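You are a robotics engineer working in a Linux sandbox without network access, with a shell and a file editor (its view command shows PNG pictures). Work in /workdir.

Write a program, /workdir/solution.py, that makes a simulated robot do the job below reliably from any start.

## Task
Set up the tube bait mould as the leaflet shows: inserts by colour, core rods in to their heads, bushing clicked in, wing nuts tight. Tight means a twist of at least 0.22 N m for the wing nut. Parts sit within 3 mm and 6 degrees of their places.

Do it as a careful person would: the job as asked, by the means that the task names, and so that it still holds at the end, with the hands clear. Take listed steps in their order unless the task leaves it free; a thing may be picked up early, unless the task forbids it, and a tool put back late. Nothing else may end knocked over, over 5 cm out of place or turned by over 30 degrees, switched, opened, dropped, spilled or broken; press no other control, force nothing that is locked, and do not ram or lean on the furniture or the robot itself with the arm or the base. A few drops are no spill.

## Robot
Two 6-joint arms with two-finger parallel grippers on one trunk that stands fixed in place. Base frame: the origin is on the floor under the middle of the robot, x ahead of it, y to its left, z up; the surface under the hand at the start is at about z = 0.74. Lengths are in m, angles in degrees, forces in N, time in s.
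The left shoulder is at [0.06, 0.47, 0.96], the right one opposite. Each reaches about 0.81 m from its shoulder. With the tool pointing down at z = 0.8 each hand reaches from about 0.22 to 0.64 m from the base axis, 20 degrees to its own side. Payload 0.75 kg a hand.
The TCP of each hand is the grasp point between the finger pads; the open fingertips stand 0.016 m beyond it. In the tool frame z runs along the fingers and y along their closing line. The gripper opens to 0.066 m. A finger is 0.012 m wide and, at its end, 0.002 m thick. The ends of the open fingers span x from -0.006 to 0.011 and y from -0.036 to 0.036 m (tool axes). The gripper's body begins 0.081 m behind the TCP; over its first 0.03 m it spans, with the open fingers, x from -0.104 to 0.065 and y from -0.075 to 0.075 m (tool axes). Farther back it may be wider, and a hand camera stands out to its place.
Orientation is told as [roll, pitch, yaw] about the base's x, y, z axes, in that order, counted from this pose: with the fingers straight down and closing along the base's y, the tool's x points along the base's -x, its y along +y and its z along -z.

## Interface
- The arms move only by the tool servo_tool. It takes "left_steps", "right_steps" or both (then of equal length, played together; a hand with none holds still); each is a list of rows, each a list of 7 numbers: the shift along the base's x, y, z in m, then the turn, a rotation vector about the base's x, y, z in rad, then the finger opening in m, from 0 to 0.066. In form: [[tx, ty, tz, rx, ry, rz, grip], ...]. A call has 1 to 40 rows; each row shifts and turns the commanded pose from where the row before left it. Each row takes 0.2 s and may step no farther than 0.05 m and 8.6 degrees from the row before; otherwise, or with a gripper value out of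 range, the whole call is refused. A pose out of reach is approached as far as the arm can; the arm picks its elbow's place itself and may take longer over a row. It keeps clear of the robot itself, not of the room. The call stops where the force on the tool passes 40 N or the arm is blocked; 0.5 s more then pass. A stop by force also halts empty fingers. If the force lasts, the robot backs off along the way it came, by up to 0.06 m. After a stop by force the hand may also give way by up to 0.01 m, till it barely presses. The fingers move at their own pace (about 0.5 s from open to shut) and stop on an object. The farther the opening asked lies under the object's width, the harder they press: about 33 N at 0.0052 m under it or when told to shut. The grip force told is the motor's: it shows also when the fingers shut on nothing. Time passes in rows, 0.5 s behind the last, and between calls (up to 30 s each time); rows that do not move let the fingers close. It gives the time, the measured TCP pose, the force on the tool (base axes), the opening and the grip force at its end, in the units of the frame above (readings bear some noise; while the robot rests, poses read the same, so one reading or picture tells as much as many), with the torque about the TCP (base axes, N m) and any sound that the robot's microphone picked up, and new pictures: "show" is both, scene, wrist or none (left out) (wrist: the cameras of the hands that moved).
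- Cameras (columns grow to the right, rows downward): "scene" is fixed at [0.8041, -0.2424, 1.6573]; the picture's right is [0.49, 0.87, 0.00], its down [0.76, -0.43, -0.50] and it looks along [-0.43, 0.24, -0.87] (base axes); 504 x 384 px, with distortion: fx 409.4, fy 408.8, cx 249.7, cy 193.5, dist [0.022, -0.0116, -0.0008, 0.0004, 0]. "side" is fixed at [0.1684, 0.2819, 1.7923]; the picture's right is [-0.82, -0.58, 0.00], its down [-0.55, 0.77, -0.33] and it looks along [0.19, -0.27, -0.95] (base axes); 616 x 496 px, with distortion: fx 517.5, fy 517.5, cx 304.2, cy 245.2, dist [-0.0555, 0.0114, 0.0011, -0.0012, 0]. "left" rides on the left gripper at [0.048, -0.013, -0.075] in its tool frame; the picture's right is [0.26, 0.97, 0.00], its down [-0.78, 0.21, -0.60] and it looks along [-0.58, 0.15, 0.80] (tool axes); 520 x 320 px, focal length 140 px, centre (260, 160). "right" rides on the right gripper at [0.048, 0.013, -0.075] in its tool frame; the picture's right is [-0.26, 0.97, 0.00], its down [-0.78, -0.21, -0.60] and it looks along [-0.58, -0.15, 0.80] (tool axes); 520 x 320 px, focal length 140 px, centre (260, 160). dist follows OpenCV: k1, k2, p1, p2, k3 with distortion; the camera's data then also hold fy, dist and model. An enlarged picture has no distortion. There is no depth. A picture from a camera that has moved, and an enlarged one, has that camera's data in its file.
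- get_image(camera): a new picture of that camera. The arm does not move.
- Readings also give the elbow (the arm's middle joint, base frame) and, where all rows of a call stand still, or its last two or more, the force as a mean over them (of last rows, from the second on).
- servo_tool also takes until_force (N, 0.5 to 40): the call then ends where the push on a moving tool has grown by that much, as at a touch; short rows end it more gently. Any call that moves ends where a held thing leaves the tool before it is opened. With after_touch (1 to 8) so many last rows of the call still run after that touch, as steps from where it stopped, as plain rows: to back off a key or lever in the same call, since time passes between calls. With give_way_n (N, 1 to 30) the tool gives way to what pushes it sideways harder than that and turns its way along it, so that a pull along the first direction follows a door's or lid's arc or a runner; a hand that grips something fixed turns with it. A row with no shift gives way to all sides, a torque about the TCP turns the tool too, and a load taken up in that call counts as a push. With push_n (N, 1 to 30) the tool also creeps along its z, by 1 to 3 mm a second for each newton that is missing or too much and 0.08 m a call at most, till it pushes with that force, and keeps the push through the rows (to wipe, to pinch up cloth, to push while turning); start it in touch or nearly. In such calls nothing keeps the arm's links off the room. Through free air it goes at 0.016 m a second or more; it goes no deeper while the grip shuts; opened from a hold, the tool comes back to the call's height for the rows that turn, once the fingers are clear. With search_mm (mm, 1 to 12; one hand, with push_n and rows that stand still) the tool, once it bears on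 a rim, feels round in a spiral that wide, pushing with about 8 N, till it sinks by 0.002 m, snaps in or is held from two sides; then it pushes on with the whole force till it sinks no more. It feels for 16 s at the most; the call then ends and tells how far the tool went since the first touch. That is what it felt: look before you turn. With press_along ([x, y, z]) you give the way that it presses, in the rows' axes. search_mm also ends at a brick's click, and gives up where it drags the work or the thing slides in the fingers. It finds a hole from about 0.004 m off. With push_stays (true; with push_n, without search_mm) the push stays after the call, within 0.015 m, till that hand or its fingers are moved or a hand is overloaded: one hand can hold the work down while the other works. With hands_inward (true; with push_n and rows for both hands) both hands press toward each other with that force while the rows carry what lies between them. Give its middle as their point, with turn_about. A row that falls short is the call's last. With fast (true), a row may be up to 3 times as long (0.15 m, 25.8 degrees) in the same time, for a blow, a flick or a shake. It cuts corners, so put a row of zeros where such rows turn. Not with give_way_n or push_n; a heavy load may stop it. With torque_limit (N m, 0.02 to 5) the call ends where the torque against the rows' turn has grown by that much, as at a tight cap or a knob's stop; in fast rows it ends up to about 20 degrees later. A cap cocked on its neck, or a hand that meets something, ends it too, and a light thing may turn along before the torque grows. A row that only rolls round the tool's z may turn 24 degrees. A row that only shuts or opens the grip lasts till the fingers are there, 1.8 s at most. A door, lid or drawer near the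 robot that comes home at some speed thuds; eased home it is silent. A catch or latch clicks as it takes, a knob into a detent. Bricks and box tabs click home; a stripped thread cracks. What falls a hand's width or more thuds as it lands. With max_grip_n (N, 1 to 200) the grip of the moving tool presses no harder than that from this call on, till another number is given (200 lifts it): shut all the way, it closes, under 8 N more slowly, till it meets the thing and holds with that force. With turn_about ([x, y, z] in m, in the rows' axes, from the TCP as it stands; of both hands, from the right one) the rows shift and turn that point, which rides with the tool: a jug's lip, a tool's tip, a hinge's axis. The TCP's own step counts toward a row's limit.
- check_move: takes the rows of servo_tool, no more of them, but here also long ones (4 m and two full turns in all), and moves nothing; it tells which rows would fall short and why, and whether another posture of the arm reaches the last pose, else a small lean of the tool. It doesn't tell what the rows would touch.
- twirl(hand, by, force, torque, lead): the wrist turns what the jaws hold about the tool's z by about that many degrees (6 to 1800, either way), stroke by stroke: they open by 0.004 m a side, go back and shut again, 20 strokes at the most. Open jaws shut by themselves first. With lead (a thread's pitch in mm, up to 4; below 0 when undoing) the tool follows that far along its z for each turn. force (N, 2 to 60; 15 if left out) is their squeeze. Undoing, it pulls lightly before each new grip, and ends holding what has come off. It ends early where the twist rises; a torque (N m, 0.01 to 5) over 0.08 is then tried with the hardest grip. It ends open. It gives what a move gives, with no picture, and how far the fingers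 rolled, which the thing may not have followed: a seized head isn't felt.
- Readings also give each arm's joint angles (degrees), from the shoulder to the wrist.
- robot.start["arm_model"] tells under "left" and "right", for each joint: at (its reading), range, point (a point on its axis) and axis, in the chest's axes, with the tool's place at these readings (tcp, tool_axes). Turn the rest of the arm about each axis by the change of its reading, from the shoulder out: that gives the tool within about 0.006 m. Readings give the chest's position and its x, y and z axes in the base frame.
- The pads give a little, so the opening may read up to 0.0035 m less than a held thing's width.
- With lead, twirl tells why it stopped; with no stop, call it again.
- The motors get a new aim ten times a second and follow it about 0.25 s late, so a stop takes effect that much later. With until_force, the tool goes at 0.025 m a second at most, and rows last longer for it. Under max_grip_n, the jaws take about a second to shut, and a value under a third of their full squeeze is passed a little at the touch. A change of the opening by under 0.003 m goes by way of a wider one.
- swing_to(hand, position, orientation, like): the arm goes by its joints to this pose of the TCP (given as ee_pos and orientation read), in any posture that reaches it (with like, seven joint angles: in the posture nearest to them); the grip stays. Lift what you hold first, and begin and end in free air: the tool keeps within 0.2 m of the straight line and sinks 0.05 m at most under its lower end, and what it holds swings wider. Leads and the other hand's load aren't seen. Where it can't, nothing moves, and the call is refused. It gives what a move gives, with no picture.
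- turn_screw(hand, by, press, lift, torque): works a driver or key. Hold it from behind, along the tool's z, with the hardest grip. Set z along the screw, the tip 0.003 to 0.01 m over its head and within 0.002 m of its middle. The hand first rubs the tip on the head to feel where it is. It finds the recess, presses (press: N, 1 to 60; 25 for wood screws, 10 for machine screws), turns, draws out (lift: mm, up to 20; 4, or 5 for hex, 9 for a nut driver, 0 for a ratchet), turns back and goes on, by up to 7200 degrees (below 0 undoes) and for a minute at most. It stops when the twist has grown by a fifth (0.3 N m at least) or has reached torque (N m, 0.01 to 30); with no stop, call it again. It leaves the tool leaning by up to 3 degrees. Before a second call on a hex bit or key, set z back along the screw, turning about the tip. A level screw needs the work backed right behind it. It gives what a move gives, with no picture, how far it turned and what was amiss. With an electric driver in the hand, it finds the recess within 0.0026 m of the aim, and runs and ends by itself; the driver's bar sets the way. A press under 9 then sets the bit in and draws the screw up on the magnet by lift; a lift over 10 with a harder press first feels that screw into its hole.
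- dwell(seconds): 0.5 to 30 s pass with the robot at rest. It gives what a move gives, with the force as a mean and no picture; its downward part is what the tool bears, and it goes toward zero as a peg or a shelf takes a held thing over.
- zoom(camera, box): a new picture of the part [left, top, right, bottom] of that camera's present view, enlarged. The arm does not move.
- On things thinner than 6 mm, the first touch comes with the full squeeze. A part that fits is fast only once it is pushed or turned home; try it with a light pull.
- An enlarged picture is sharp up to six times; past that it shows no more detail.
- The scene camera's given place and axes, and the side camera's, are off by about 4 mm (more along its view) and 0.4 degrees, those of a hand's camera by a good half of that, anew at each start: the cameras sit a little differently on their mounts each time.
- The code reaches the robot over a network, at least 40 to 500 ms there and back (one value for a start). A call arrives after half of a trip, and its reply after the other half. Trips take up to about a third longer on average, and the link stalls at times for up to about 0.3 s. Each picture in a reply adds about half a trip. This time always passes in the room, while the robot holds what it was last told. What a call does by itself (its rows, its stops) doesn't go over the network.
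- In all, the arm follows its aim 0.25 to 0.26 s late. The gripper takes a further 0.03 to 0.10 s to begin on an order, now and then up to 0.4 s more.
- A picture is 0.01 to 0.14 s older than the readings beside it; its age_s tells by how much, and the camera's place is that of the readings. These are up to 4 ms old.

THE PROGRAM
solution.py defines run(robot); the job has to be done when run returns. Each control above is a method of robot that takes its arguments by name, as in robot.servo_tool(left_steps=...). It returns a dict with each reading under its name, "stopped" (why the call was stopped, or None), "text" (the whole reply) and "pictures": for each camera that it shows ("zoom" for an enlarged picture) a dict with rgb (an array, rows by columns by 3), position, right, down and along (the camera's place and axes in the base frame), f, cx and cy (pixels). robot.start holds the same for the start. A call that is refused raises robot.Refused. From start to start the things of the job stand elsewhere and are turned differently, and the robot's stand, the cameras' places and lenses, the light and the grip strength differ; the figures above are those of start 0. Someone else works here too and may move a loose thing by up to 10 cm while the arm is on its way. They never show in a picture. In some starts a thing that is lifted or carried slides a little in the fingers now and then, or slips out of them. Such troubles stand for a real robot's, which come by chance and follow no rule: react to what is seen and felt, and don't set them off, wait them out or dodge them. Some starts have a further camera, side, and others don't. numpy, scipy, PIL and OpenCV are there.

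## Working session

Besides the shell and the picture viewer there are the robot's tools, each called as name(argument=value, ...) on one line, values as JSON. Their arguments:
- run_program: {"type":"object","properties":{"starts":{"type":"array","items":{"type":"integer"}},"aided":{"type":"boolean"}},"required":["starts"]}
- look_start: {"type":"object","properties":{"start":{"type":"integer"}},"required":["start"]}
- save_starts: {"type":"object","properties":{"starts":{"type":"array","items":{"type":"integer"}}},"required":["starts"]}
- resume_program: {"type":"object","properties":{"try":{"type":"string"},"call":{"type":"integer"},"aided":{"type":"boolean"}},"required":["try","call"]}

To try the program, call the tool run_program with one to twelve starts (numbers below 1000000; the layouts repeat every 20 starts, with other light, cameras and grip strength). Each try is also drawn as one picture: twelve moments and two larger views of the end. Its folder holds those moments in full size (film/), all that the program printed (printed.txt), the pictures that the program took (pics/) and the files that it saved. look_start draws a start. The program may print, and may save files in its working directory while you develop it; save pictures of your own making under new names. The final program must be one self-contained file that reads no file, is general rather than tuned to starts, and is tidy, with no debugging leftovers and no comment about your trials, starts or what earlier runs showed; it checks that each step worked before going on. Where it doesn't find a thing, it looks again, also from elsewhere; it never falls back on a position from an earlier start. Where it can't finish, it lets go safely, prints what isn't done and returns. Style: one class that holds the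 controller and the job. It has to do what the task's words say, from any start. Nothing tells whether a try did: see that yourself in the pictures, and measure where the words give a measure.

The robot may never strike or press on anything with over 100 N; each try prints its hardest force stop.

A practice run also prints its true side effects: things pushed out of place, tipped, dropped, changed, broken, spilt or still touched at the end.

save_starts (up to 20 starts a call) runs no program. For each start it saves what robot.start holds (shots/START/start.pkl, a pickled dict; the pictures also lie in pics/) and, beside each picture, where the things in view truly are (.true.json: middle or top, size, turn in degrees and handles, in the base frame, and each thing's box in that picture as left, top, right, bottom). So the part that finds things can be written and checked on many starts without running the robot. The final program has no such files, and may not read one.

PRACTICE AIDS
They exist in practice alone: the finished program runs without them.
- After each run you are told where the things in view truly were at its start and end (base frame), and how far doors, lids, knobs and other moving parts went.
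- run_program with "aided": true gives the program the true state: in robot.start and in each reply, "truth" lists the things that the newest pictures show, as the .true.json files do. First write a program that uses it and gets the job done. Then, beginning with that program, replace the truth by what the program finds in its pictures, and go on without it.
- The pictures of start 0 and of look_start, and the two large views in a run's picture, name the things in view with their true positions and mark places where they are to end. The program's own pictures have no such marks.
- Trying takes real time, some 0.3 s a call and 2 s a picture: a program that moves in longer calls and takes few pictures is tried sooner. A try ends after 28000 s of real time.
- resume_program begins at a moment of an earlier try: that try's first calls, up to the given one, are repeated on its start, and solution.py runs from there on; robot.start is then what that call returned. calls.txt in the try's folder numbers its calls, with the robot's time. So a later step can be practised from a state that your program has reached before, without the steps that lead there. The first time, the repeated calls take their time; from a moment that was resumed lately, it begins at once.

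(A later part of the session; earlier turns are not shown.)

run_program(starts=[2,15,7,4,8,3])

```text
start 2: the program ran to its end; ended at 1265 s after 695 calls; force stops 0; side effects: none; picture: runs/030_start2/film.png
truly, at the start (base frame, m): guide pin middle [0.44, 0.051, 0.766], turned -26.0 degrees; guide pin middle [0.497, 0.305, 0.766], turned -145.0 degrees; red skirt insert middle [0.465, -0.28, 0.759], turned -90.0 degrees; core rod middle [0.575, -0.19, 0.765], turned -90.0 degrees; gold skirt insert middle [0.399, -0.339, 0.759], turned 98.0 degrees; core rod middle [0.575, -0.228, 0.765], turned -90.0 degrees; green skirt insert middle [0.359, -0.175, 0.759], turned -58.0 degrees; core rod middle [0.575, -0.266, 0.765], turned -90.0 degrees; blue skirt insert middle [0.465, -0.32, 0.759], turned -90.0 degrees; core rod middle [0.575, -0.304, 0.765], turned -90.0 degrees; purple skirt insert middle [0.497, -0.237, 0.759], turned -113.0 degrees; core rod middle [0.575, -0.342, 0.765], turned -90.0 degrees; tube mould lid middle [0.585, 0.29, 0.784], turned -90.0 degrees; clamp washer middle [0.46, 0.225, 0.761], turned -90.0 degrees; clamp washer middle [0.46, 0.275, 0.761], turned -90.0 degrees; sprue bushing middle [0.405, -0.157, 0.762], turned -79.0 degrees
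truly, at the end (base frame, m): guide pin middle [0.44, 0.051, 0.766], turned -26.0 degrees; guide pin middle [0.497, 0.305, 0.766], turned -145.0 degrees; red skirt insert middle [0.509, 0.056, 0.775], turned 89.0 degrees; core rod middle [0.511, 0.056, 0.777], turned -90.0 degrees; gold skirt insert middle [0.509, 0.028, 0.775], turned -90.0 degrees; core rod middle [0.511, 0.028, 0.777], turned -91.0 degrees; green skirt insert middle [0.509, 0.0, 0.775], turned 90.0 degrees; core rod middle [0.511, 0.001, 0.777], turned -90.0 degrees; blue skirt insert middle [0.508, -0.028, 0.775], turned 90.0 degrees; core rod middle [0.511, -0.028, 0.777], turned -90.0 degrees; purple skirt insert middle [0.508, -0.055, 0.775], turned 90.0 degrees; core rod middle [0.511, -0.055, 0.777], turned -90.0 degrees; tube mould lid middle [0.585, 0.29, 0.784], turned -90.0 degrees; clamp washer middle [0.46, 0.225, 0.761], turned -90.0 degrees; clamp washer middle [0.46, 0.275, 0.761], turned -90.0 degrees; sprue bushing middle [0.405, -0.157, 0.762], turned -79.0 degrees
Trying again: the insert is not where it was.
Trying again: the insert does not go in.
Not done: guide pin, guide pin, lid, bushing, washer, washer, wing nut, wing nut.

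start 15: the program ran to its end; ended at 1337 s after 671 calls; force stops 0; side effects: none; picture: runs/030_start15/film.png
truly, at the start (base frame, m): guide pin middle [0.513, -0.009, 0.766], turned -31.0 degrees; guide pin middle [0.288, 0.197, 0.766], turned 121.0 degrees; red skirt insert middle [0.365, -0.28, 0.759], turned -90.0 degrees; core rod middle [0.475, -0.19, 0.765], turned -90.0 degrees; gold skirt insert middle [0.356, -0.415, 0.752], turned -111.0 degrees; core rod middle [0.475, -0.228, 0.765], turned -90.0 degrees; green skirt insert middle [0.337, -0.204, 0.759], turned 72.0 degrees; core rod middle [0.475, -0.266, 0.765], turned -90.0 degrees; blue skirt insert middle [0.292, -0.322, 0.759], turned -29.0 degrees; core rod middle [0.475, -0.304, 0.765], turned -90.0 degrees; purple skirt insert middle [0.27, -0.239, 0.759], turned 39.0 degrees; core rod middle [0.475, -0.342, 0.765], turned -90.0 degrees; tube mould lid middle [0.485, 0.29, 0.784], turned -90.0 degrees; clamp washer middle [0.36, 0.225, 0.761], turned -90.0 degrees; clamp washer middle [0.36, 0.275, 0.761], turned -90.0 degrees; sprue bushing middle [0.399, -0.134, 0.762], turned 115.0 degrees
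truly, at the end (base frame, m): guide pin middle [0.513, -0.009, 0.766], turned -31.0 degrees; guide pin middle [0.288, 0.197, 0.766], turned 121.0 degrees; red skirt insert middle [0.409, 0.057, 0.775], turned 90.0 degrees; core rod middle [0.411, 0.057, 0.777], turned -90.0 degrees; gold skirt insert middle [0.409, 0.029, 0.775], turned 90.0 degrees; core rod middle [0.411, 0.029, 0.777], turned -90.0 degrees; green skirt insert middle [0.409, 0.001, 0.775], turned 90.0 degrees; core rod middle [0.411, 0.001, 0.777], turned -90.0 degrees; blue skirt insert middle [0.408, -0.027, 0.775], turned -90.0 degrees; core rod middle [0.411, -0.026, 0.777], turned -90.0 degrees; purple skirt insert middle [0.409, -0.055, 0.775], turned -90.0 degrees; core rod middle [0.411, -0.054, 0.777], turned -90.0 degrees; tube mould lid middle [0.485, 0.29, 0.784], turned -90.0 degrees; clamp washer middle [0.36, 0.225, 0.761], turned -90.0 degrees; clamp washer middle [0.36, 0.275, 0.761], turned -90.0 degrees; sprue bushing middle [0.399, -0.134, 0.762], turned 115.0 degrees
Trying again: the fingers do not get round the insert.
Trying again: the fingers do not get round the insert.
Trying again: the fingers do not get round the insert.
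Trying again: the insert does not go in.
Trying again: the insert does not go in.
Not done: guide pin, guide pin, lid, bushing, washer, washer, wing nut, wing nut.

start 7: the program ran to its end; ended at 1253 s after 694 calls; force stops 0; side effects: none; picture: runs/030_start7/film.png
truly, at the start (base frame, m): guide pin middle [0.329, 0.074, 0.766], turned 138.0 degrees; guide pin middle [0.26, 0.347, 0.766], turned 23.0 degrees; red skirt insert middle [0.406, -0.251, 0.759], turned 177.0 degrees; core rod middle [0.476, -0.14, 0.765], turned -90.0 degrees; gold skirt insert middle [0.297, -0.377, 0.748], turned 73.0 degrees; core rod middle [0.476, -0.178, 0.765], turned -90.0 degrees; green skirt insert middle [0.284, -0.157, 0.759], turned -153.0 degrees; core rod middle [0.476, -0.216, 0.765], turned -90.0 degrees; blue skirt insert middle [0.323, -0.288, 0.759], turned -146.0 degrees; core rod middle [0.476, -0.254, 0.765], turned -90.0 degrees; purple skirt insert middle [0.387, -0.198, 0.759], turned -88.0 degrees; core rod middle [0.476, -0.292, 0.765], turned -90.0 degrees; tube mould lid middle [0.485, 0.34, 0.784], turned -90.0 degrees; clamp washer middle [0.36, 0.275, 0.761], turned -90.0 degrees; clamp washer middle [0.36, 0.325, 0.761], turned -90.0 degrees; sprue bushing middle [0.392, -0.097, 0.762], turned -176.0 degrees
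truly, at the end (base frame, m): guide pin middle [0.329, 0.074, 0.766], turned 138.0 degrees; guide pin middle [0.26, 0.347, 0.766], turned 23.0 degrees; red skirt insert middle [0.408, 0.106, 0.775], turned 90.0 degrees; core rod middle [0.41, 0.106, 0.777], turned -91.0 degrees; gold skirt insert middle [0.408, 0.078, 0.775], turned -90.0 degrees; core rod middle [0.411, 0.078, 0.777], turned -90.0 degrees; green skirt insert middle [0.408, 0.05, 0.775], turned 90.0 degrees; core rod middle [0.41, 0.05, 0.777], turned -90.0 degrees; blue skirt insert middle [0.408, 0.022, 0.775], turned 90.0 degrees; core rod middle [0.41, 0.023, 0.777], turned -90.0 degrees; purple skirt insert middle [0.408, -0.006, 0.775], turned 90.0 degrees; core rod middle [0.41, -0.006, 0.777], turned -90.0 degrees; tube mould lid middle [0.485, 0.34, 0.784], turned -90.0 degrees; clamp washer middle [0.36, 0.275, 0.761], turned -90.0 degrees; clamp washer middle [0.36, 0.325, 0.761], turned -90.0 degrees; sprue bushing middle [0.392, -0.097, 0.762], turned -176.0 degrees
Trying again: the insert is not where it was.
Not done: guide pin, guide pin, lid, bushing, washer, washer, wing nut, wing nut.

start 4: the program ran to its end; ended at 1332 s after 758 calls; force stops 6, the hardest at 40 N; side effects: none; picture: runs/030_start4/film.png
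truly, at the start (base frame, m): guide pin middle [0.6, 0.143, 0.766], turned 63.0 degrees; guide pin middle [0.64, 0.296, 0.746], turned 91.0 degrees; red skirt insert middle [0.415, -0.23, 0.759], turned -90.0 degrees; core rod middle [0.525, -0.14, 0.765], turned -90.0 degrees; gold skirt insert middle [0.396, -0.282, 0.759], turned 87.0 degrees; core rod middle [0.525, -0.178, 0.765], turned -90.0 degrees; green skirt insert middle [0.349, -0.131, 0.759], turned 19.0 degrees; core rod middle [0.525, -0.216, 0.765], turned -90.0 degrees; blue skirt insert middle [0.321, -0.253, 0.759], turned 30.0 degrees; core rod middle [0.525, -0.254, 0.765], turned -90.0 degrees; purple skirt insert middle [0.301, -0.163, 0.759], turned 153.0 degrees; core rod middle [0.525, -0.292, 0.765], turned -90.0 degrees; tube mould lid middle [0.535, 0.34, 0.784], turned -90.0 degrees; clamp washer middle [0.41, 0.275, 0.761], turned -90.0 degrees; clamp washer middle [0.41, 0.325, 0.761], turned -90.0 degrees; sprue bushing middle [0.378, -0.036, 0.762], turned -87.0 degrees
truly, at the end (base frame, m): guide pin middle [0.45, -0.035, 0.778], turned 50.0 degrees; guide pin middle [0.52, 0.136, 0.778], turned -124.0 degrees; red skirt insert middle [0.415, -0.23, 0.759], turned -90.0 degrees; core rod middle [0.526, -0.14, 0.765], turned -90.0 degrees; gold skirt insert middle [0.396, -0.282, 0.759], turned 87.0 degrees; core rod middle [0.526, -0.178, 0.765], turned -90.0 degrees; green skirt insert middle [0.349, -0.131, 0.759], turned 19.0 degrees; core rod middle [0.526, -0.216, 0.765], turned -90.0 degrees; blue skirt insert middle [0.321, -0.253, 0.759], turned 30.0 degrees; core rod middle [0.526, -0.254, 0.765], turned -90.0 degrees; purple skirt insert middle [0.301, -0.163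, 0.759], turned 153.0 degrees; core rod middle [0.526, -0.292, 0.765], turned -90.0 degrees; tube mould lid middle [0.507, 0.17, 0.797], turned -22.0 degrees; clamp washer middle [0.41, 0.275, 0.761], turned -90.0 degrees; clamp washer middle [0.41, 0.325, 0.761], turned -90.0 degrees; sprue bushing middle [0.378, -0.036, 0.762], turned -87.0 degrees
Trying again: the mould is not seen where it was.
Trying again: the mould is not seen where it was.
Trying again: the mould was not found.
Trying again: the mould is not seen where it was.
Trying again: the mould is not seen where it was.
Trying again: the mould was not found.
Trying again: the mould is not seen where it was.
Trying again: the mould is not seen where it was.
Trying again: the left arm stopped: stopped in row 15 (left hand): the force on the tool passed its limit at 40 N (the readings are from after the stop); the commanded pose is now the measured one.
Trying again: the left arm stopped: stopped in row 9 (left hand): the force on the tool passed its limit at 40 N (the readings are from after the stop); the commanded pose is now the measured one.
Trying again: the lid is stuck.
Trying again: the left arm stopped: stopped in row 14 (left hand): the force on the tool passed its limit at 40 N (the readings are from after the stop); the commanded pose is now the measured one.
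Trying again: the left arm stopped: stopped in row 9 (left hand): the force on the tool passed its limit at 40 N (the readings are from after the stop); the commanded pose is now the measured one.
Trying again: the left arm stopped: stopped in row 8 (left hand): the force on the tool passed its limit at 40 N (the readings are from after the stop); the commanded pose is now the measured one.
Trying again: the left arm stopped: stopped in row 8 (left hand): the force on the tool passed its limit at 40 N (the readings are from after the stop); the commanded pose is now the measured one.
Trying again: the seat is out of reach.
Giving up: too much went wrong.
Trying again: the seat is out of reach.
Trying again: the lid is stuck.
Not done: insert, insert, insert, insert, insert, core rod, core rod, core rod, core rod, core rod, lid, bushing, washer, washer, wing nut, wing nut.

start 8: the program ran to its end; ended at 954 s after 502 calls; force stops 9, the hardest at 40 N; side effects: tm top is still touched; picture: runs/030_start8/film.png
truly, at the start (base frame, m): guide pin middle [0.528, 0.064, 0.766], turned 111.0 degrees; guide pin middle [0.442, 0.394, 0.766], turned 61.0 degrees; red skirt insert middle [0.365, -0.28, 0.759], turned -90.0 degrees; core rod middle [0.475, -0.191, 0.765], turned -90.0 degrees; gold skirt insert middle [0.341, -0.371, 0.759], turned -173.0 degrees; core rod middle [0.475, -0.229, 0.765], turned -90.0 degrees; green skirt insert middle [0.377, -0.208, 0.759], turned 148.0 degrees; core rod middle [0.475, -0.267, 0.765], turned -90.0 degrees; blue skirt insert middle [0.297, -0.308, 0.759], turned 90.0 degrees; core rod middle [0.475, -0.305, 0.765], turned -90.0 degrees; purple skirt insert middle [0.313, -0.227, 0.759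], turned -90.0 degrees; core rod middle [0.475, -0.343, 0.765], turned -90.0 degrees; tube mould lid middle [0.554, 0.286, 0.772], turned -4.0 degrees; clamp washer middle [0.36, 0.225, 0.761], turned -90.0 degrees; clamp washer middle [0.36, 0.275, 0.761], turned -90.0 degrees; sprue bushing middle [0.282, -0.165, 0.762], turned -36.0 degrees
truly, at the end (base frame, m): guide pin middle [0.4, -0.085, 0.778], turned 123.0 degrees; guide pin middle [0.47, 0.085, 0.778], turned 59.0 degrees; red skirt insert middle [0.365, -0.28, 0.759], turned -90.0 degrees; core rod middle [0.475, -0.191, 0.765], turned -90.0 degrees; gold skirt insert middle [0.396, -0.362, 0.759], turned 178.0 degrees; core rod middle [0.475, -0.229, 0.765], turned -90.0 degrees; green skirt insert middle [0.377, -0.208, 0.759], turned 148.0 degrees; core rod middle [0.475, -0.267, 0.765], turned -90.0 degrees; blue skirt insert middle [0.297, -0.308, 0.759], turned 90.0 degrees; core rod middle [0.475, -0.305, 0.765], turned -90.0 degrees; purple skirt insert middle [0.313, -0.227, 0.759], turned -90.0 degrees; core rod middle [0.475, -0.343, 0.765], turned -90.0 degrees; tube mould lid middle [0.525, 0.125, 0.885], turned 67.0 degrees; clamp washer middle [0.36, 0.225, 0.761], turned -90.0 degrees; clamp washer middle [0.36, 0.275, 0.761], turned -90.0 degrees; sprue bushing middle [0.282, -0.165, 0.762], turned -36.0 degrees

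Trying again: the left arm stopped: stopped in row 14 (left hand): the force on the tool passed its limit at 40 N (the readings are from after the stop); the commanded pose is now the measured one.
Trying again: the left arm stopped: stopped in row 7 (left hand): the force on the tool passed its limit at 40 N (the readings are from after the stop); the commanded pose is now the measured one.
Trying again: the left arm stopped: stopped in row 5 (left hand): the force on the tool passed its limit at 40 N (the readings are from after the stop); the commanded pose is now the measured one.
Trying again: the mould is not seen where it was.
Trying again: the mould is not seen where it was.
Trying again: the mould was not found.
Trying again: the mould is not seen where it was.
Trying again: the mould is not seen where it was.
Trying again: the mould was not found.
Trying again: the mould is not seen where it was.
Trying again: the mould is not seen where it was.
Trying again: the left arm stopped: stopped in row 26 (left hand): the force on the tool passed its limit at 40 N (the readings are from after the stop); the commanded pose is now the measured one.
Trying again: the left arm stopped: stopped in row 9 (left hand): the force on the tool passed its limit at 40 N (the readings are from after the stop); the commanded pose is now the measured one.
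Trying again: the left arm stopped: stopped in row 3 (left hand): the force on the tool passed its limit at 40 N (the readings are from after the stop); the commanded pose is now the measured one.
Giving up: too much went wrong.
Trying again: the left arm stopped: stopped in row 6 (left hand): the force on the tool passed its limit at 40 N (the readings are from after the stop); the commanded pose is now the measured one.
Trying again: the left arm stopped: stopped in row 5 (left hand): the force on the tool passed its limit at 40 N (the readings are from after the stop); the commanded pose is now the measured one.
Trying again: the left arm stopped: stopped in row 10 (left hand): the arm was blocked; the commanded pose is now the measured one.
Trying again: the left arm stopped: stopped in row 9 (left hand): the force on the tool passed its limit at 40 N (the readings are from after the stop); the commanded pose is now the measured one.
Giving up: too much went wrong.
Not done: insert, insert, insert, insert, insert, core rod, core rod, core rod, core rod, core rod, lid, bushing, washer, washer, wing nut, wing nut.

start 3: the program ran to its end; ended at 1272 s after 709 calls; force stops 0; side effects: none; picture: runs/030_start3/film.png
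truly, at the start (base frame, m): guide pin middle [0.368, 0.523, 0.755], turned -129.0 degrees; guide pin middle [0.31, 0.086, 0.766], turned -109.0 degrees; red skirt insert middle [0.355, -0.184, 0.759], turned 154.0 degrees; core rod middle [0.525, -0.09, 0.765], turned -90.0 degrees; gold skirt insert middle [0.341, -0.285, 0.759], turned -153.0 degrees; core rod middle [0.525, -0.128, 0.765], turned -90.0 degrees; green skirt insert middle [0.415, -0.1, 0.759], turned -90.0 degrees; core rod middle [0.525, -0.166, 0.765], turned -90.0 degrees; blue skirt insert middle [0.393, -0.24, 0.759], turned -166.0 degrees; core rod middle [0.525, -0.204, 0.765], turned -90.0 degrees; purple skirt insert middle [0.345, -0.135, 0.759], turned -161.0 degrees; core rod middle [0.525, -0.242, 0.765], turned -90.0 degrees; tube mould lid middle [0.535, 0.39, 0.784], turned -90.0 degrees; clamp washer middle [0.41, 0.325, 0.761], turned -90.0 degrees; clamp washer middle [0.41, 0.375, 0.761], turned -90.0 degrees; sprue bushing middle [0.394, 0.009, 0.762], turned -77.0 degrees
truly, at the end (base frame, m): guide pin middle [0.52, 0.184, 0.778], turned -127.0 degrees; guide pin middle [0.449, 0.015, 0.778], turned -34.0 degrees; red skirt insert middle [0.355, -0.184, 0.759], turned 154.0 degrees; core rod middle [0.526, -0.09, 0.765], turned -90.0 degrees; gold skirt insert middle [0.341, -0.285, 0.759], turned -153.0 degrees; core rod middle [0.526, -0.128, 0.765], turned -90.0 degrees; green skirt insert middle [0.415, -0.1, 0.759], turned -90.0 degrees; core rod middle [0.526, -0.166, 0.765], turned -90.0 degrees; blue skirt insert middle [0.393, -0.24, 0.759], turned -166.0 degrees; core rod middle [0.526, -0.204, 0.765], turned -90.0 degrees; purple skirt insert middle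 [0.345, -0.135, 0.759], turned -161.0 degrees; core rod middle [0.526, -0.242, 0.765], turned -90.0 degrees; tube mould lid middle [0.485, 0.099, 0.798], turned -90.0 degrees; clamp washer middle [0.484, 0.014, 0.792], turned -24.0 degrees; clamp washer middle [0.485, 0.184, 0.792], turned -100.0 degrees; sprue bushing middle [0.519, 0.099, 0.79], turned 13.0 degrees
Not done: insert, insert, insert, insert, insert, core rod, core rod, core rod, core rod, core rod.
```

```bash
cd /workdir/runs; sed -n '/DONE 1 pin/,$p' 030_start4/log.txt | cut -c1-150 | head -40;  echo; sed -n '/DONE 1 pin/,$p' 030_start8/log.txt | cut -c1-150 | head -24; grep -h "END\|mat \[" -A1 030_start*/log.txt | grep "END\|CHECK"
```

```text
[558] DONE 1 pin
[558] CHECKPOINT 928.4 cpu 176 01:25:05
[562] REVIEW [1, 1] [0.76, 0.52] [0.4, 0.3]
[562]    misfit [ 49.7 290.5 -14.7]mm [ 0.22  1.08 -0.06]deg
[562] PICK lid left [539.7 344.2 783.3] cam 9 yaw -45 tilt -1
[565]    match 0.83 [-0.3  0.  -0.9]mm [-0.23 -0.88  0.01]deg
[570]    load [0.8, 0.8, 0.8, 0.5] [ 0.3 -0.3 -0.2]mm [ 0.08  0.   -0.01]deg w 27.6
[570] SEAT left cam 10 yaw -45 tilt 0
[572]    mould left None 0.00 0 [490.7  53.6 777.2] 0.21
[572] PRINT Trying again: the mould is not seen where it was.
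[572] RECOVER
[572] SEAT left cam 10 yaw -45 tilt 0
[574]    mould left None 0.49 26 [490.7  53.6 777.2] 0.21
[574] PRINT Trying again: the mould is not seen where it was.
[574] RECOVER
[575] overlook left 8 of 78 cpu 178
[578] overlook left 6 of 70 cpu 179
[582] overlook right 11 of 64 cpu 180
[586] overlook right 6 of 53 cpu 182
[591] overlook left 8 of 47 cpu 183
[595] overlook right 8 of 39 cpu 184
[598] overlook right 3 of 31 cpu 184
[601] overlook left 4 of 28 cpu 185
[605] overlook right 5 of 24 cpu 185
[609] overlook left 6 of 19 cpu 186
[611] overlook left 1 of 13 cpu 186
[613] overlook left 4 of 12 cpu 186
[618] overlook right 6 of 8 cpu 188
[621] overlook left 2 of 2 cpu 188
[622] PRINT Trying again: the mould was not found.
[622] SEAT left cam 10 yaw -45 tilt 0
[624]    mould left None 0.00 0 [490.7  53.6 777.2] 0.21
[624] PRINT Trying again: the mould is not seen where it was.
[624] RECOVER
[624] SEAT left cam 10 yaw -45 tilt 0
[626]    mould left None 0.46 24 [490.7  53.6 777.2] 0.21
[626] PRINT Trying again: the mould is not seen where it was.
[626] RECOVER
[627] overlook left 8 of 78 cpu 189
[630] overlook left 8 of 70 cpu 190

[303] DONE 1 pin
[303] CHECKPOINT 533.7 cpu 116 01:15:52
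[307] REVIEW [1, 0] [0.77, 0.25] [0.2, 0.1]
[313] examine pin True 0.73>0.74>0.74 n2 [467.8  86.  778.4] moved [-0.2  0.3  0.3] z [0.02 0.   1.  ] tint [0.07 0.04]
[313]    misfit [-0.1 -0.   0.2]mm [-0.19  1.06  0.  ]deg
[313] DONE 1 pin
[313] CHECKPOINT 552.9 cpu 118 01:16:17
[313]    misfit [118.9 286.7 -27.2]mm [ 0.03  0.   86.24]deg
[313] PICK lid left [551.7 287.8 770.9] cam 15 yaw 26 tilt 0
[316]    match 0.81 [ 0.1 -0.   0.5]mm [0.32 0.14 0.18]deg
[322]    load [0.81, 0.81, 0.81, 0.5] [ 0.3 -0.2 -0.2]mm [0.03 0.17 0.03]deg w 27.0
[322] SEAT left cam 15 yaw -60 tilt 0
[324]    mould left None 0.00 0 [433.    1.1 777.2] 0.04
[324] PRINT Trying again: the mould is not seen where it was.
[324] RECOVER
[324] SEAT left cam 15 yaw -60 tilt 0
[326]    mould left None 0.00 0 [433.    1.1 777.2] 0.04
[326] PRINT Trying again: the mould is not seen where it was.
[326] RECOVER
[327] overlook left 6 of 78 cpu 120
[331] overlook left 8 of 72 cpu 122
[335] overlook right 12 of 64 cpu 123
[340] overlook left 7 of 52 cpu 125
[343] overlook left 4 of 45 cpu 125
[229] CHECKPOINT 475.4 cpu 97 01:13:47
[671] END 1336.9 cpu 194 01:35:11
[230] CHECKPOINT 410.7 cpu 88 01:12:52
[695] END 1264.5 cpu 184 01:34:47
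[236] CHECKPOINT 401.4 cpu 91 01:12:38
[709] END 1272.3 cpu 173 01:36:13
[477] CHECKPOINT 784.7 cpu 157 01:21:33
[758] END 1332.1 cpu 215 01:35:19
[227] CHECKPOINT 412.1 cpu 92 01:12:37
[694] END 1252.7 cpu 210 01:32:59
[242] CHECKPOINT 428.6 cpu 101 01:13:15
[502] END 953.6 cpu 156 01:26:24
```

```bash
cd /workdir/runs; sed -n '/DONE 1 pin/,$p' 030_start3/log.txt | cut -c1-170 | grep -v CHECKP | sed 's/servo_tool stopped: //' | head -150
```

```text
[295] DONE 1 pin
[299] REVIEW [1, 1] [0.67, 0.73] [0.2, 0.3]
[299]    misfit [ 50.  289.  -13.1]mm [-0.21  0.15  0.1 ]deg
[299] PICK lid left [533.9 391.  785. ] cam 5 yaw -15 tilt -0
[302]    match 0.81 [ 0.   0.4 -0.5]mm [ 0.16 -0.25  0.02]deg
[308]    load [0.82, 0.82, 0.82, 0.82] [-0.4  0.  -0.1]mm [ 0.3  -0.39  0.37]deg w 27.3
[308] SEAT left cam 5 yaw -15 tilt 0
[312]    load [0.82, 0.82, 0.82, 0.61] [0.  0.1 0.2]mm [0.02 0.24 0.01]deg w 27.3
[315]    load [0.81, 0.81, 0.82, 0.81] [-0.  -0.1 -0.1]mm [-0.02 -0.15  0.02]deg w 27.3
[324]    sink [-0.1, 0.1, 28.0] (3, -0.5, 0.5, 20.5) (3, 0.4, -0.5, 15.3) (3, 0.2, -0.5, 11.8) (3, 0.2, -0.5, 8.0) (3, 0.3, -0.4, 4.3) (3, 0.5, -0.5, 0.9)
[332] examine lid True 0.82>0.81>0.81 n1 [484.4 101.6 798.5] moved [ 0.1 -0.3  0.4] z [ 0. -0.  1.] tint [-0.05 -0.03]
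[332]    misfit [-0.1  0.   0.4]mm [0.21 0.11 0.07]deg
[332] DONE 12 lid
[332]    misfit [-124.6  -90.5  -28.5]mm [ 1.1 -1.2  0. ]deg
[332] PICK bushing left [394.   11.  761.8] cam 9 yaw -90 tilt 1
[335]    match 0.65 [-0.2 -0.4 -0.1]mm [-0.4   0.48 -0.09]deg
[340]    load [0.66, 0.66, 0.66, 0.66] [ 0.2  0.1 -0.4]mm [ 0.07  0.5  -0.01]deg w 23.5
[340] SEAT left cam 11 yaw 0 tilt 0
[343]    load [0.66, 0.66, 0.66, 0.66] [ 0.2  0.  -0.2]mm [ 0.01  0.53 -0.  ]deg w 23.7
[344]    settle left [ 0.3 -0.1  2.3] calls 1
[346]    load [0.67, 0.67, 0.67, 0.67] [ 0.  0. -0.]mm [-0.02  0.04  0.  ]deg w 23.7
[347]    settle left [0.2 0.1 1. ] calls 1
[349]    sink [-0.2, -0.1, 9.0] (3, -0.1, 0.2, 2.1) (3, -0.0, -0.4, -2.9)
[357] examine bushing True 0.63>0.68>0.68 n4 [518.4 101.3 791.5] moved [-0.1 -0.2  1.2] z [ 0.   -0.01  1.  ] tint [0.42 0.45]
[357]    misfit [-0.2 -0.1  1.1]mm [0.64 0.04 0.  ]deg
[357] PRESS bushing
[357]    misfit [-0.2 -0.1  1.1]mm [0.64 0.04 0.  ]deg
[362]    match 0.80 [ 0.3 -0.3 -0. ]mm [ 0.09 -0.11  0.11]deg
[362]    settle left [-1.9  0.1 -0.1] calls 3
[364]     None | heard: snap
[366]    pressed heard: snap
[372] examine bushing True 0.68>0.66>0.66 n12 [518.8 101.3 790.4] moved [ 0.4 -0.  -1.1] z [-0.01 -0.    1.  ] tint [0.41 0.44]
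[372]    misfit [0.  0.1 0. ]mm [ 0.14 -0.51  0.  ]deg
[372] DONE 13 bushing
[372]    misfit [-75.1 310.2 -30.7]mm [ 1.01 -0.22  0.  ]deg
[372] PICK washer left [409.2 326.3 761.7] cam 19 yaw -105 tilt -0
[375]    match 0.75 [0.5 0.1 0.6]mm [-0.68  0.26  0.  ]deg
[380]    load [0.78, 0.79, 0.77, 0.76] [ 0.4  0.1 -0.5]mm [ 0.4  -0.84 -0.14]deg w 21.3
[380] SEAT left cam 19 yaw -45 tilt 0
[383]    load [0.78, 0.77, 0.76, 0.72] [ 0.1 -0.   0. ]mm [ 0.07 -0.08 -0.02]deg w 21.3
[386]    load [0.81, 0.81, 0.81, 0.72] [ 0.  -0.  -0.1]mm [ 0.11  0.04 -0.04]deg w 21.3
[390]    settle left [-1.1  0.   0.1] calls 4
[393]    sink [1.1, -0.0, 8.4] (3, 0.6, -0.5, 5.8) (3, 0.0, 0.8, 1.4) (3, 0.3, 0.2, -1.4)
[401] examine washer True 0.76>0.74>0.74 n2 [485.   16.5 792.1] moved [ 0.1  0.3 -0.2] z [ 0.03 -0.02  1.  ] tint [-0.05 -0.05]
[401]    misfit [ 0.2  0.3 -0.2]mm [1.07 1.5  0.  ]deg
[401] DONE 14 washer
[401]    misfit [-74.9 190.  -30. ]mm [ 1.56 -1.76  0.  ]deg
[401] PICK washer left [409.4 376.2 762.3] cam 2 yaw 15 tilt 1
[405]    match 0.75 [ 0.   0.5 -0.4]mm [-0.58  0.71  0.01]deg
[410]    load [0.7, 0.66, 0.67, 0.52] [-1.  -0.  -0.2]mm [-0.47  0.09 -0.  ]deg w 21.0
[410] SEAT left cam 0 yaw 15 tilt -0
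[413]    load [0.69, 0.62, 0.65, 0.52] [ 0.   0.  -0.1]mm [ 0.08  0.11 -0.  ]deg w 21.0
[417]    load [0.72, 0.71, 0.72, 0.65] [-0. -0.  0.]mm [-0.15 -0.01  0.  ]deg w 21.0
[422]    sink [-0.3, 0.4, 8.3] (3, -0.4, 0.4, 4.8) (3, 0.4, -0.4, 0.9)
[430] examine washer True 0.73>0.76>0.76 n2 [484.4 186.3 792.4] moved [-0.3  0.1  0. ] z [0.02 0.01 1.  ] tint [-0.05 -0.04]
[430]    misfit [-0.3  0.2  0. ]mm [-0.79  0.95  0.  ]deg
[430] DONE 15 washer
[430]    misfit [ 78.9 230.  -43.1]mm [-0.86  0.74  0.  ]deg
[430] PICK nut left [563.6 246.5 769.9] cam 19 yaw 0 tilt -1
[433]    match 0.70 [0.9 0.3 0.2]mm [ 1.16 -0.46  0.32]deg
[438]    load [0.68, 0.69, 0.68, 0.7] [-0.3  0.1  0.5]mm [-0.11 -0.23  0.46]deg w 16.1
[438] SEAT left cam 20 yaw -29 tilt -0
[441]    load [0.7, 0.7, 0.7, 0.68] [-0.1 -0.1  0. ]mm [ 0.79 -0.38  0.24]deg w 16.1
[444]    load [0.75, 0.72, 0.75, 0.71] [ 0. -0.  0.]mm [ 0.15  0.16 -0.06]deg w 16.1
[448]    settle left [1.3 0.  3.7] calls 4
[449]    sink [-1.3, -0.0, -0.7] (3, -0.9, -0.2, -0.5)
[458] examine nut True 0.70>0.41>0.73 n3 [484.5  16.4 812.2] moved [-0.4  0.2 -0.8] z [ 0.   -0.01  1.  ] tint [0.34 0.41]
[458]    misfit [-0.   0.3 -0.8]mm [0.64 0.15 0.  ]deg
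[461]    wings 128 [  0.1 -84.6  24.2] 0.75
[464]    match 0.77 [-0.8 -0.2  0.3]mm [ 0.07  0.09 -0.18]deg
[465]    roll 153 153 q6 160 tq 0.04 
[469]    wings 25 [ -0.4 -84.3  23.9] 0.74
[471]    match 0.86 [-0.5 -0.8  0.3]mm [-0.04  0.12  0.04]deg
[472]    roll 231 230 q6 159 tq 0.03 
[476]    wings 25 [ -0.5 -84.3  23.2] 0.75
[480]    match 0.83 [-0.1 -0.6  0.2]mm [0.03 0.08 0.04]deg
[481]    roll 231 230 q6 160 tq 0.02 
[485]    wings 18 [ -0.3 -84.3  22.8] 0.75
[489]    match 0.86 [-0.4 -0.3  0. ]mm [ 0.01 -0.09  0.03]deg
[490]    roll 224 224 q6 160 tq 0.05 
[494]    wings 23 [ -0.3 -84.4  22.2] 0.75
[498]    match 0.86 [-0.2  0.   0.2]mm [-0.02 -0.01  0.02]deg
[498]    settle left [1.3 0.4 1.1] calls 3
[499]    roll 228 228 q6 160 tq 0.02 
[503]    wings 24 [ -0.3 -84.4  21.6] 0.74
[505]    match 0.86 [-0.3 -0.2 -0. ]mm [-0.01 -0.06  0.05]deg
[505]    settle left [ 0.2 -0.6  1.6] calls 1
[506]    roll 230 230 q6 160 tq 0.01 
[510]    wings 23 [ -0.3 -84.3  21. ] 0.73
[512]    match 0.86 [ 0.1 -0.1  0.2]mm [-0.05 -0.    0.  ]deg
[513]    roll 229 228 q6 159 tq 0.05 
[517]    wings 22 [ -0.3 -84.3  20.3] 0.72
[519]    match 0.86 [-0.  -0.1  0.3]mm [-0.03 -0.    0.01]deg
[520]    roll 228 227 q6 159 tq 0.05 
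[524]    wings 21 [ -0.3 -84.3  19.7] 0.74
[526]    match 0.86 [-0.1  0.3  0.3]mm [ 0.    0.   -0.02]deg
[528]    roll 227 227 q6 159 tq 0.02 
[532]    wings 24 [ -0.3 -84.3  19.2] 0.72
[536]    match 0.86 [-0.2 -0.1  0.2]mm [-0.01 -0.    0.01]deg
[536]    settle left [ 0.5 -0.4  2. ] calls 3
[538]    roll 230 229 q6 159 tq 0.08 
[542]    wings 25 [ -0.3 -84.4  18.5] 0.73
[544]    match 0.86 [-0.2 -0.   0.2]mm [-0.03 -0.02  0.  ]deg
[546]    roll 231 230 q6 159 tq 0.07 
[550]    wings 25 [ -0.2 -84.4  17.9] 0.73
[554]    match 0.86 [0.2 0.2 0. ]mm [-0.04 -0.   -0.01]deg
[554]    settle left [ 0.8  0.9 -1.1] calls 3
[556]    roll 230 230 q6 160 tq 0.01 
[560]    wings 39 [ -0.2 -84.5  17.4] 0.74
[564]    match 0.86 [0.1 0.1 0.1]mm [-0.02  0.04 -0.05]deg
[564]    settle left [0.9 0.2 1.2] calls 3
[565]     stopped in row 13 (left hand): the torque grew by the amount asked; the commanded pose is now the measured one | stopped in row 13 (left han
[565]    roll 244 56 q6 -28 tq 0.14 stopped in row 13 (left hand): the torqu
[566]     stopped in row 1 (left hand): the held thing left the tool; the commanded pose is now the measured one | stopped in row 1 (left hand): the h
[566]    roll 57 56 q6 -28 tq -0.05 stopped in row 1 (left hand): the held t
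[567]    roll 59 58 q6 -26 tq 0.07 
[568]    roll 60 60 q6 -24 tq 0.01 
[569]    roll 62 61 q6 -23 tq 0.02 
[570]    roll 63 62 q6 -22 tq 0.08 
[571]    roll 65 63 q6 -21 tq 0.19 
[572]    roll 66 64 q6 -20 tq 0.25 
[573]    roll 68 65 q6 -19 tq 0.32 
[574]    roll 69 66 q6 -18 tq 0.51 
[577] DONE 16 nut
[577]    misfit [-75.9 250.  -43. ]mm [-0.22  0.31  0.  ]deg
[577] PICK nut left [409.3 436.  770. ] cam -0 yaw 0 tilt -0
[581]    match 0.71 [0.3 0.5 0.6]mm [ 1.   -0.72  0.49]deg
[586]    load [0.72, 0.72, 0.73, 0.72] [ 0.  -0.1 -0.2]mm [-0.8   0.31  0.34]deg w 15.9
[586] SEAT left cam 0 yaw 0 tilt -1
[589]    load [0.73, 0.73, 0.74, 0.72] [ 0.1 -0.  -0. ]mm [0.09 0.18 0.16]deg w 15.9
[592]    load [0.71, 0.71, 0.71, 0.7] [-0.  -0.   0.2]mm [ 0.    0.47 -0.14]deg w 15.9
[595]    sink [-0.0, -0.2, 2.3] (3, 0.5, 0.2, 0.0)
[604] examine nut True 0.72>0.77>0.77 n2 [484.4 186.2 812.7] moved [-0.4  0.3 -0.3] z [0. 0. 1.] tint [0.36 0.43]
[604]    misfit [-0.6  0.4 -0.4]mm [-0.23  0.05  0.  ]deg
[607]    wings 131 [-0.3 85.2 24.4] 0.76
[611]    match 0.85 [0.2 0.  0.2]mm [-0.03 -0.02 -0.03]deg
[612]    roll 143 143 q6 160 tq 0.04 
[616]    wings 36 [-0.6 85.2 24.2] 0.73
[618]    match 0.84 [-0.  -0.   0.4]mm [ 0.05 -0.03 -0.06]deg
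[619]    roll 228 227 q6 160 tq 0.01 
[623]    wings 35 [-0.5 85.2 23.6] 0.74
[627]    match 0.84 [0.2 0.2 0.2]mm [ 0.05 -0.06 -0.02]deg
[628]    roll 227 226 q6 159 tq 0.07 
[632]    wings 36 [-0.5 85.2 23. ] 0.72
[635]    match 0.84 [ 0.2 -0.2  0.3]mm [ 0.06 -0.04 -0.03]deg
[636]    roll 228 227 q6 160 tq 0.05 
[640]    wings 34 [-0.5 85.4 22.5] 0.73
[644]    match 0.83 [0.1 0.  0.2]mm [ 0.03 -0.06 -0.02]deg
[645]    roll 226 226 q6 160 tq 0.03 
[649]    wings 35 [-0.4 85.3 21.8] 0.72
```

```bash
cd /workdir/runs; sed -n '/DONE 2 insert/,/DONE 5 insert/p' 030_start15/log.txt | cut -c1-200 | grep -v CHECKP | head -120; echo; grep -B8 -A22 "does not go in" 030_start2/log.txt | cut -c1-200
```

```text
[274] DONE 2 insert
[274]    misfit [ -51.9 -443.9  -22.7]mm [ 36.81  -7.73 -20.82]deg
[274] PICK insert right [ 352.4 -417.4  752.3] cam -37 yaw -112 tilt 1
[278]    match 0.73 [ 0.3  0.4 -0.6]mm [-1.33  1.11  0.45]deg
[285]    load [0.74, 0.54, 0.69, 0.71] [-1.6  0.9 -0.3]mm [ 0.53 -0.04 -1.33]deg w 25.0
[285] LAY right [280.   -2.  758.8] cam -0 yaw 89 tilt 1
[289]    load [0.75, 0.75, 0.76, 0.73] [ 0.1  0.1 -0.4]mm [ 0.14 -0.21  0.03]deg w 25.0
[298] examine insert True 0.75>0.81>0.81 n1 [281.7  -1.4 759.3] moved [1.3 0.2 0.3] z [-0.  0.  1.] tint [0.48 0.54]
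[298]    misfit [-127.1  -28.6  -15.7]mm [-0.05 -0.25 -0.01]deg
[298] PICK insert left [281.7  -1.4 759.3] cam 0 yaw -1 tilt -0
[302]    match 0.73 [-0.5 -0.4  1.2]mm [-0.29  0.05  0.51]deg
[307]    load [0.69, 0.68, 0.7, 0.69] [-0.7  0.3  1. ]mm [-0.33 -0.3   0.19]deg w 18.9
[307] SEAT left cam -0 yaw -0 tilt -0
[310]    load [0.68, 0.68, 0.68, 0.59] [-0.1  0.   0.2]mm [ 0.51 -0.14  0.26]deg w 18.9
[313]    load [0.69, 0.69, 0.69, 0.48] [-0.1  0.   0.2]mm [ 0.39 -0.02  0.16]deg w 18.9
[317]    settle left [-0.6  1.5  0.2] calls 4
[319]    sink [0.6, -1.5, 7.5] (3, 0.4, 0.0, 2.8) (3, 0.2, -0.2, -1.9)
[327] examine insert True 0.81>0.78>0.78 n2 [409.4  25.6 775.5] moved [ 0.  -0.2  0.5] z [-0.   -0.01  1.  ] tint [0.39 0.39]
[327]    misfit [ 0.  -0.2  0.5]mm [ 0.74 -0.05 -0.08]deg
[327] DONE 3 insert
[327]    misfit [ -70.8 -204.5  -15.6]mm [ -0.38  -0.36 -18.27]deg
[327] PICK insert right [ 335.6 -205.7  759.4] cam -10 yaw -19 tilt -0
[331]    match 0.63 [ 2.   5.1 -2.1]mm [ 0.27  0.08 -0.1 ]deg
[334]    settle left [-2.2 -1.7 -8.3] calls 3
[334] PRINT Trying again: the fingers do not get round the insert.
[334] RECOVER
[339] examine insert True 0.73>0.76>0.76 n2 [ 337.6 -203.9  759.6] moved [-0.1 -3.3  2.3] z [ 0.   -0.01  1.  ] tint [-0.32  0.37]
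[339]    misfit [ -68.9 -202.6  -15.4]mm [  0.51   0.2  -17.98]deg
[339] PICK insert right [ 337.6 -203.9  759.6] cam -10 yaw -19 tilt 0
[342]    match 0.66 [ 1.7  5.3 -1.9]mm [-0.06 -0.76 -0.31]deg
[345]    settle left [-1.9 -1.1 -7.8] calls 3
[345] PRINT Trying again: the fingers do not get round the insert.
[345] RECOVER
[350] examine insert True 0.76>0.74>0.74 n2 [ 339.8 -201.7  759. ] moved [ 0.5 -3.1  1.3] z [ 0.   -0.01  1.  ] tint [-0.32  0.37]
[350]    misfit [ -66.7 -200.4  -16. ]mm [  0.62   0.19 -17.87]deg
[350] PICK insert right [ 339.8 -201.7  759. ] cam 10 yaw -19 tilt 1
[354]    match 0.71 [ 0.  -0.1 -0.4]mm [ 0.19 -0.56  0.06]deg
[360]    load [0.71, 0.59, 0.73, 0.52] [-0.5  1.  -1. ]mm [-0.69 -0.66 -0.4 ]deg w 18.7
[360] SEAT right cam 9 yaw -1 tilt -1
[363]    load [0.67, 0.68, 0.67, 0.57] [ 0.1 -0.1  0.1]mm [-0.17 -0.18 -0.11]deg w 18.7
[367]    load [0.71, 0.72, 0.6, 0.57] [ 0.   0.1 -0. ]mm [-0.12  0.05 -0.05]deg w 18.7
[371]    settle left [ 0.5 -0.5  1.4] calls 4
[373]    sink [-0.5, 0.5, 6.3] (3, 0.2, -0.4, 3.8) (3, 0.7, 0.3, 0.6)
[381] examine insert True 0.74>0.71>0.71 n10 [409.4  -2.1 775. ] moved [ 0.2 -0.1  0.1] z [0.   0.01 1.  ] tint [-0.25  0.29]
[381]    misfit [ 0.2 -0.2  0.1]mm [-0.59  0.19 -0.28]deg
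[381] DONE 4 insert
[381]    misfit [-115.4 -295.   -15.4]mm [-0.09 -0.24 61.05]deg
[381] PICK insert right [ 289.4 -323.3  759.5] cam -10 yaw 60 tilt -0
[385]    match 0.69 [ 0.7  0.1 -0.7]mm [-0.23  0.15 -0.19]deg
[391]    load [0.63, 0.56, 0.56, 0.65] [ 0.8  1.  -0.3]mm [-0.22 -0.1  -0.08]deg w 19.0
[391] SEAT right cam -10 yaw 179 tilt -0
[394]    load [0.65, 0.66, 0.66, 0.58] [-0.1 -0.2  0.4]mm [ 0.37 -0.11  0.17]deg w 19.0
[397]    load [0.64, 0.64, 0.63, 0.58] [ 0.  0. -0.]mm [ 0.24 -0.09 -0.07]deg w 19.0
[408]    sink [0.6, -0.1, 7.7] (3, -0.1, 0.6, 4.7) (3, 0.9, 2.0, 4.7) (25, 0.8, 1.0, 4.9) (25, -0.0, 1.2, 4.9) (25, 0.3, 2.3, 4.8) (25, -0.2, 2.5, 4.7) (25, -0.5, -0.8, 3.9)
[408] PRINT Trying again: the insert does not go in.
[408] RECOVER
[411]    load [0.65, 0.63, 0.64, 0.59] [ 0.  -0.  -0.2]mm [-0.06 -0.11  0.05]deg w 19.0
[411] SEAT right cam -10 yaw 179 tilt 0
[414]    load [0.63, 0.64, 0.62, 0.65] [-0.1 -0.   0.2]mm [ 0.02 -0.08  0.08]deg w 19.0
[417]    load [0.64, 0.65, 0.63, 0.57] [-0.  0.  0.]mm [ 0.22 -0.18 -0.12]deg w 19.0
[421]    settle left [-0.4 -1.3 -0.6] calls 4
[428]    sink [0.4, 1.3, 8.3] (3, -0.3, 0.2, 5.1) (3, 0.6, 1.1, 4.9) (25, 2.0, 2.4, 4.9) (25, 0.9, 1.0, 5.2) (25, 1.1, 1.6, 5.1) (25, -0.0, 1.8, 4.9) (25, 1.2, 2.9, 5.1)
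[428] PRINT Trying again: the insert does not go in.
[428] RECOVER
[431]    load [0.65, 0.65, 0.67, 0.69] [-0. -0. -0.]mm [-0.08 -0.14  0.14]deg w 19.0
[431] LAY right [332.   -2.  758.7] cam -11 yaw -15 tilt 1
[434]    load [0.68, 0.68, 0.63, 0.6] [-0.2  0.   0.3]mm [-0.49 -0.3  -0.05]deg w 19.0
[442] examine insert True 0.75>0.74>0.74 n2 [332.   -0.7 759.3] moved [-0.1  0.4  0.7] z [-0.   -0.01  1.  ] tint [-0.5  -0.38]
[442]    misfit [-77.3  28.1 -15.7]mm [  0.58  -0.   -14.13]deg
[442] PICK insert right [332.   -0.7 759.3] cam -0 yaw -15 tilt 1
[445]    match 0.76 [ 0.1 -0.1 -0.8]mm [-0.2  -0.22  0.43]deg
[452]    load [0.69, 0.69, 0.69, 0.69] [-0.6  0.7 -1. ]mm [-0.37 -0.68  0.18]deg w 18.8
[452] SEAT right cam -1 yaw -1 tilt -0
[455]    load [0.68, 0.68, 0.69, 0.5] [ 0.2  0.1 -0.5]mm [ 0.07  0.17 -0.14]deg w 18.8
[458]    load [0.69, 0.69, 0.69, 0.69] [-0.  0.  0.]mm [ 0.   -0.03  0.11]deg w 18.8
[461]    sink [-0.1, 0.4, 8.0] (3, -0.1, -0.2, 3.2) (3, 0.8, 0.1, -0.4)
[469] examine insert True 0.74>0.71>0.71 n10 [408.7 -29.9 775.1] moved [-0.1 -0.1  0.2] z [0.01 0.01 1.  ] tint [-0.45 -0.38]
[469]    misfit [-0.2 -0.2  0.1]mm [-0.67  0.79  0.21]deg
[469] DONE 5 insert

[424] PICK insert right [ 495.3 -232.3  758.8] cam -20 yaw -23 tilt -1
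[427]    match 0.65 [ 0.6 -0.4  1.2]mm [ 0.12 -0.49  0.  ]deg
[432]    load [0.57, 0.6, 0.66, 0.63] [-0.2  0.4  1. ]mm [-0.28 -0.2   0.1 ]deg w 18.6
[432] SEAT right cam -20 yaw -179 tilt -0
[436]    load [0.68, 0.64, 0.68, 0.56] [-0.  -0.4 -0.1]mm [ 0.09 -0.   -0.62]deg w 18.6
[440]    load [0.66, 0.64, 0.6, 0.63] [0.  0.1 0.1]mm [ 0.03 -0.14  0.89]deg w 18.6
[444]    settle left [-0.7 -0.5  0.2] calls 4
[451]    sink [0.7, 0.5, 7.5] (3, 1.2, 1.4, 5.1) (3, 1.3, 1.5, 5.1) (25, 1.3, 1.0, 5.2) (25, 1.2, 1.0, 5.1) (25, 1.3, 1.6, 5.0) (25, 2.1, 1.7, 5.1) (25, -0.9, 1.5, 4.7)
[451] PRINT Trying again: the insert does not go in.
[451] RECOVER
[454]    load [0.68, 0.67, 0.65, 0.63] [-0.2 -0.9  0.5]mm [-0.12 -0.19 -0.52]deg w 18.6
[454] SEAT right cam -21 yaw -180 tilt -0
[457]    load [0.7, 0.56, 0.64, 0.62] [ 0.1  0.9 -0.4]mm [-0.01  0.06 -0.1 ]deg w 18.6
[460]    load [0.67, 0.68, 0.64, 0.58] [-0.1 -0.8  0.2]mm [-0.21 -0.04  0.01]deg w 18.6
[464]    settle left [-0.7  0.5 -0.6] calls 4
[470]    sink [0.7, -0.5, 8.3] (3, 0.1, 1.2, 5.7) (3, -0.0, 1.1, 4.9) (25, 0.3, 0.5, 5.0) (25, 1.4, 1.3, 4.8) (25, 0.1, 2.1, 4.9) (25, -1.7, 1.7, 1.2)
[478] examine insert True 0.80>0.72>0.72 n2 [504.6 -51.6 775.4] moved [-0.2 -0.3  0.6] z [0.01 0.   1.  ] tint [ 0.   -0.46]
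[478]    misfit [-0.2 -0.5  0.6]mm [-0.24  0.44  0.05]deg
[478] DONE 6 insert
[478] CHECKPOINT 925.7 cpu 145 01:26:17
[478]    misfit [  64.6 -246.4  -11.5]mm [-0.   -0.29  0.23]deg
[478] PICK rod right [ 573.2 -184.8  765.5] cam 10 yaw 1 tilt 0
[481]    match 0.77 [ 1.2 -0.6 -0.7]mm [-0.    0.21 -0.16]deg
[487]    load [0.81, 0.8, 0.8, 0.81] [-0.2 -0.2 -0.5]mm [-0.   -0.88 -0.02]deg w 13.7
[487] LAY right [358.5  10.  757.9] cam 6 yaw -0 tilt 0
[490]    load [0.8, 0.8, 0.8, 0.63] [-0.  0. -0.]mm [-0.01  0.08 -0.07]deg w 13.7
[498] examine rod True 0.78>0.73>0.73 n2 [383.4  10.5 756.3] moved [-0.2  1.4  0.9] z [ 1.   -0.   -0.05] tint [-0.05 -0.  ]
[498]    misfit [-123.3  -48.9  -19.4]mm [ 0.    2.74 -0.77]deg
[498] PICK rod left [383.4  10.5 756.3] cam 7 yaw -0 tilt -0
[502]    match 0.72 [ 0.7  0.9 -0.9]mm [ 0.   -0.41  0.23]deg
[507]    load [0.75, 0.77, 0.76, 0.51] [0.  0.1 0.1]mm [-0.05  2.53 -0.26]deg w 13.6
```

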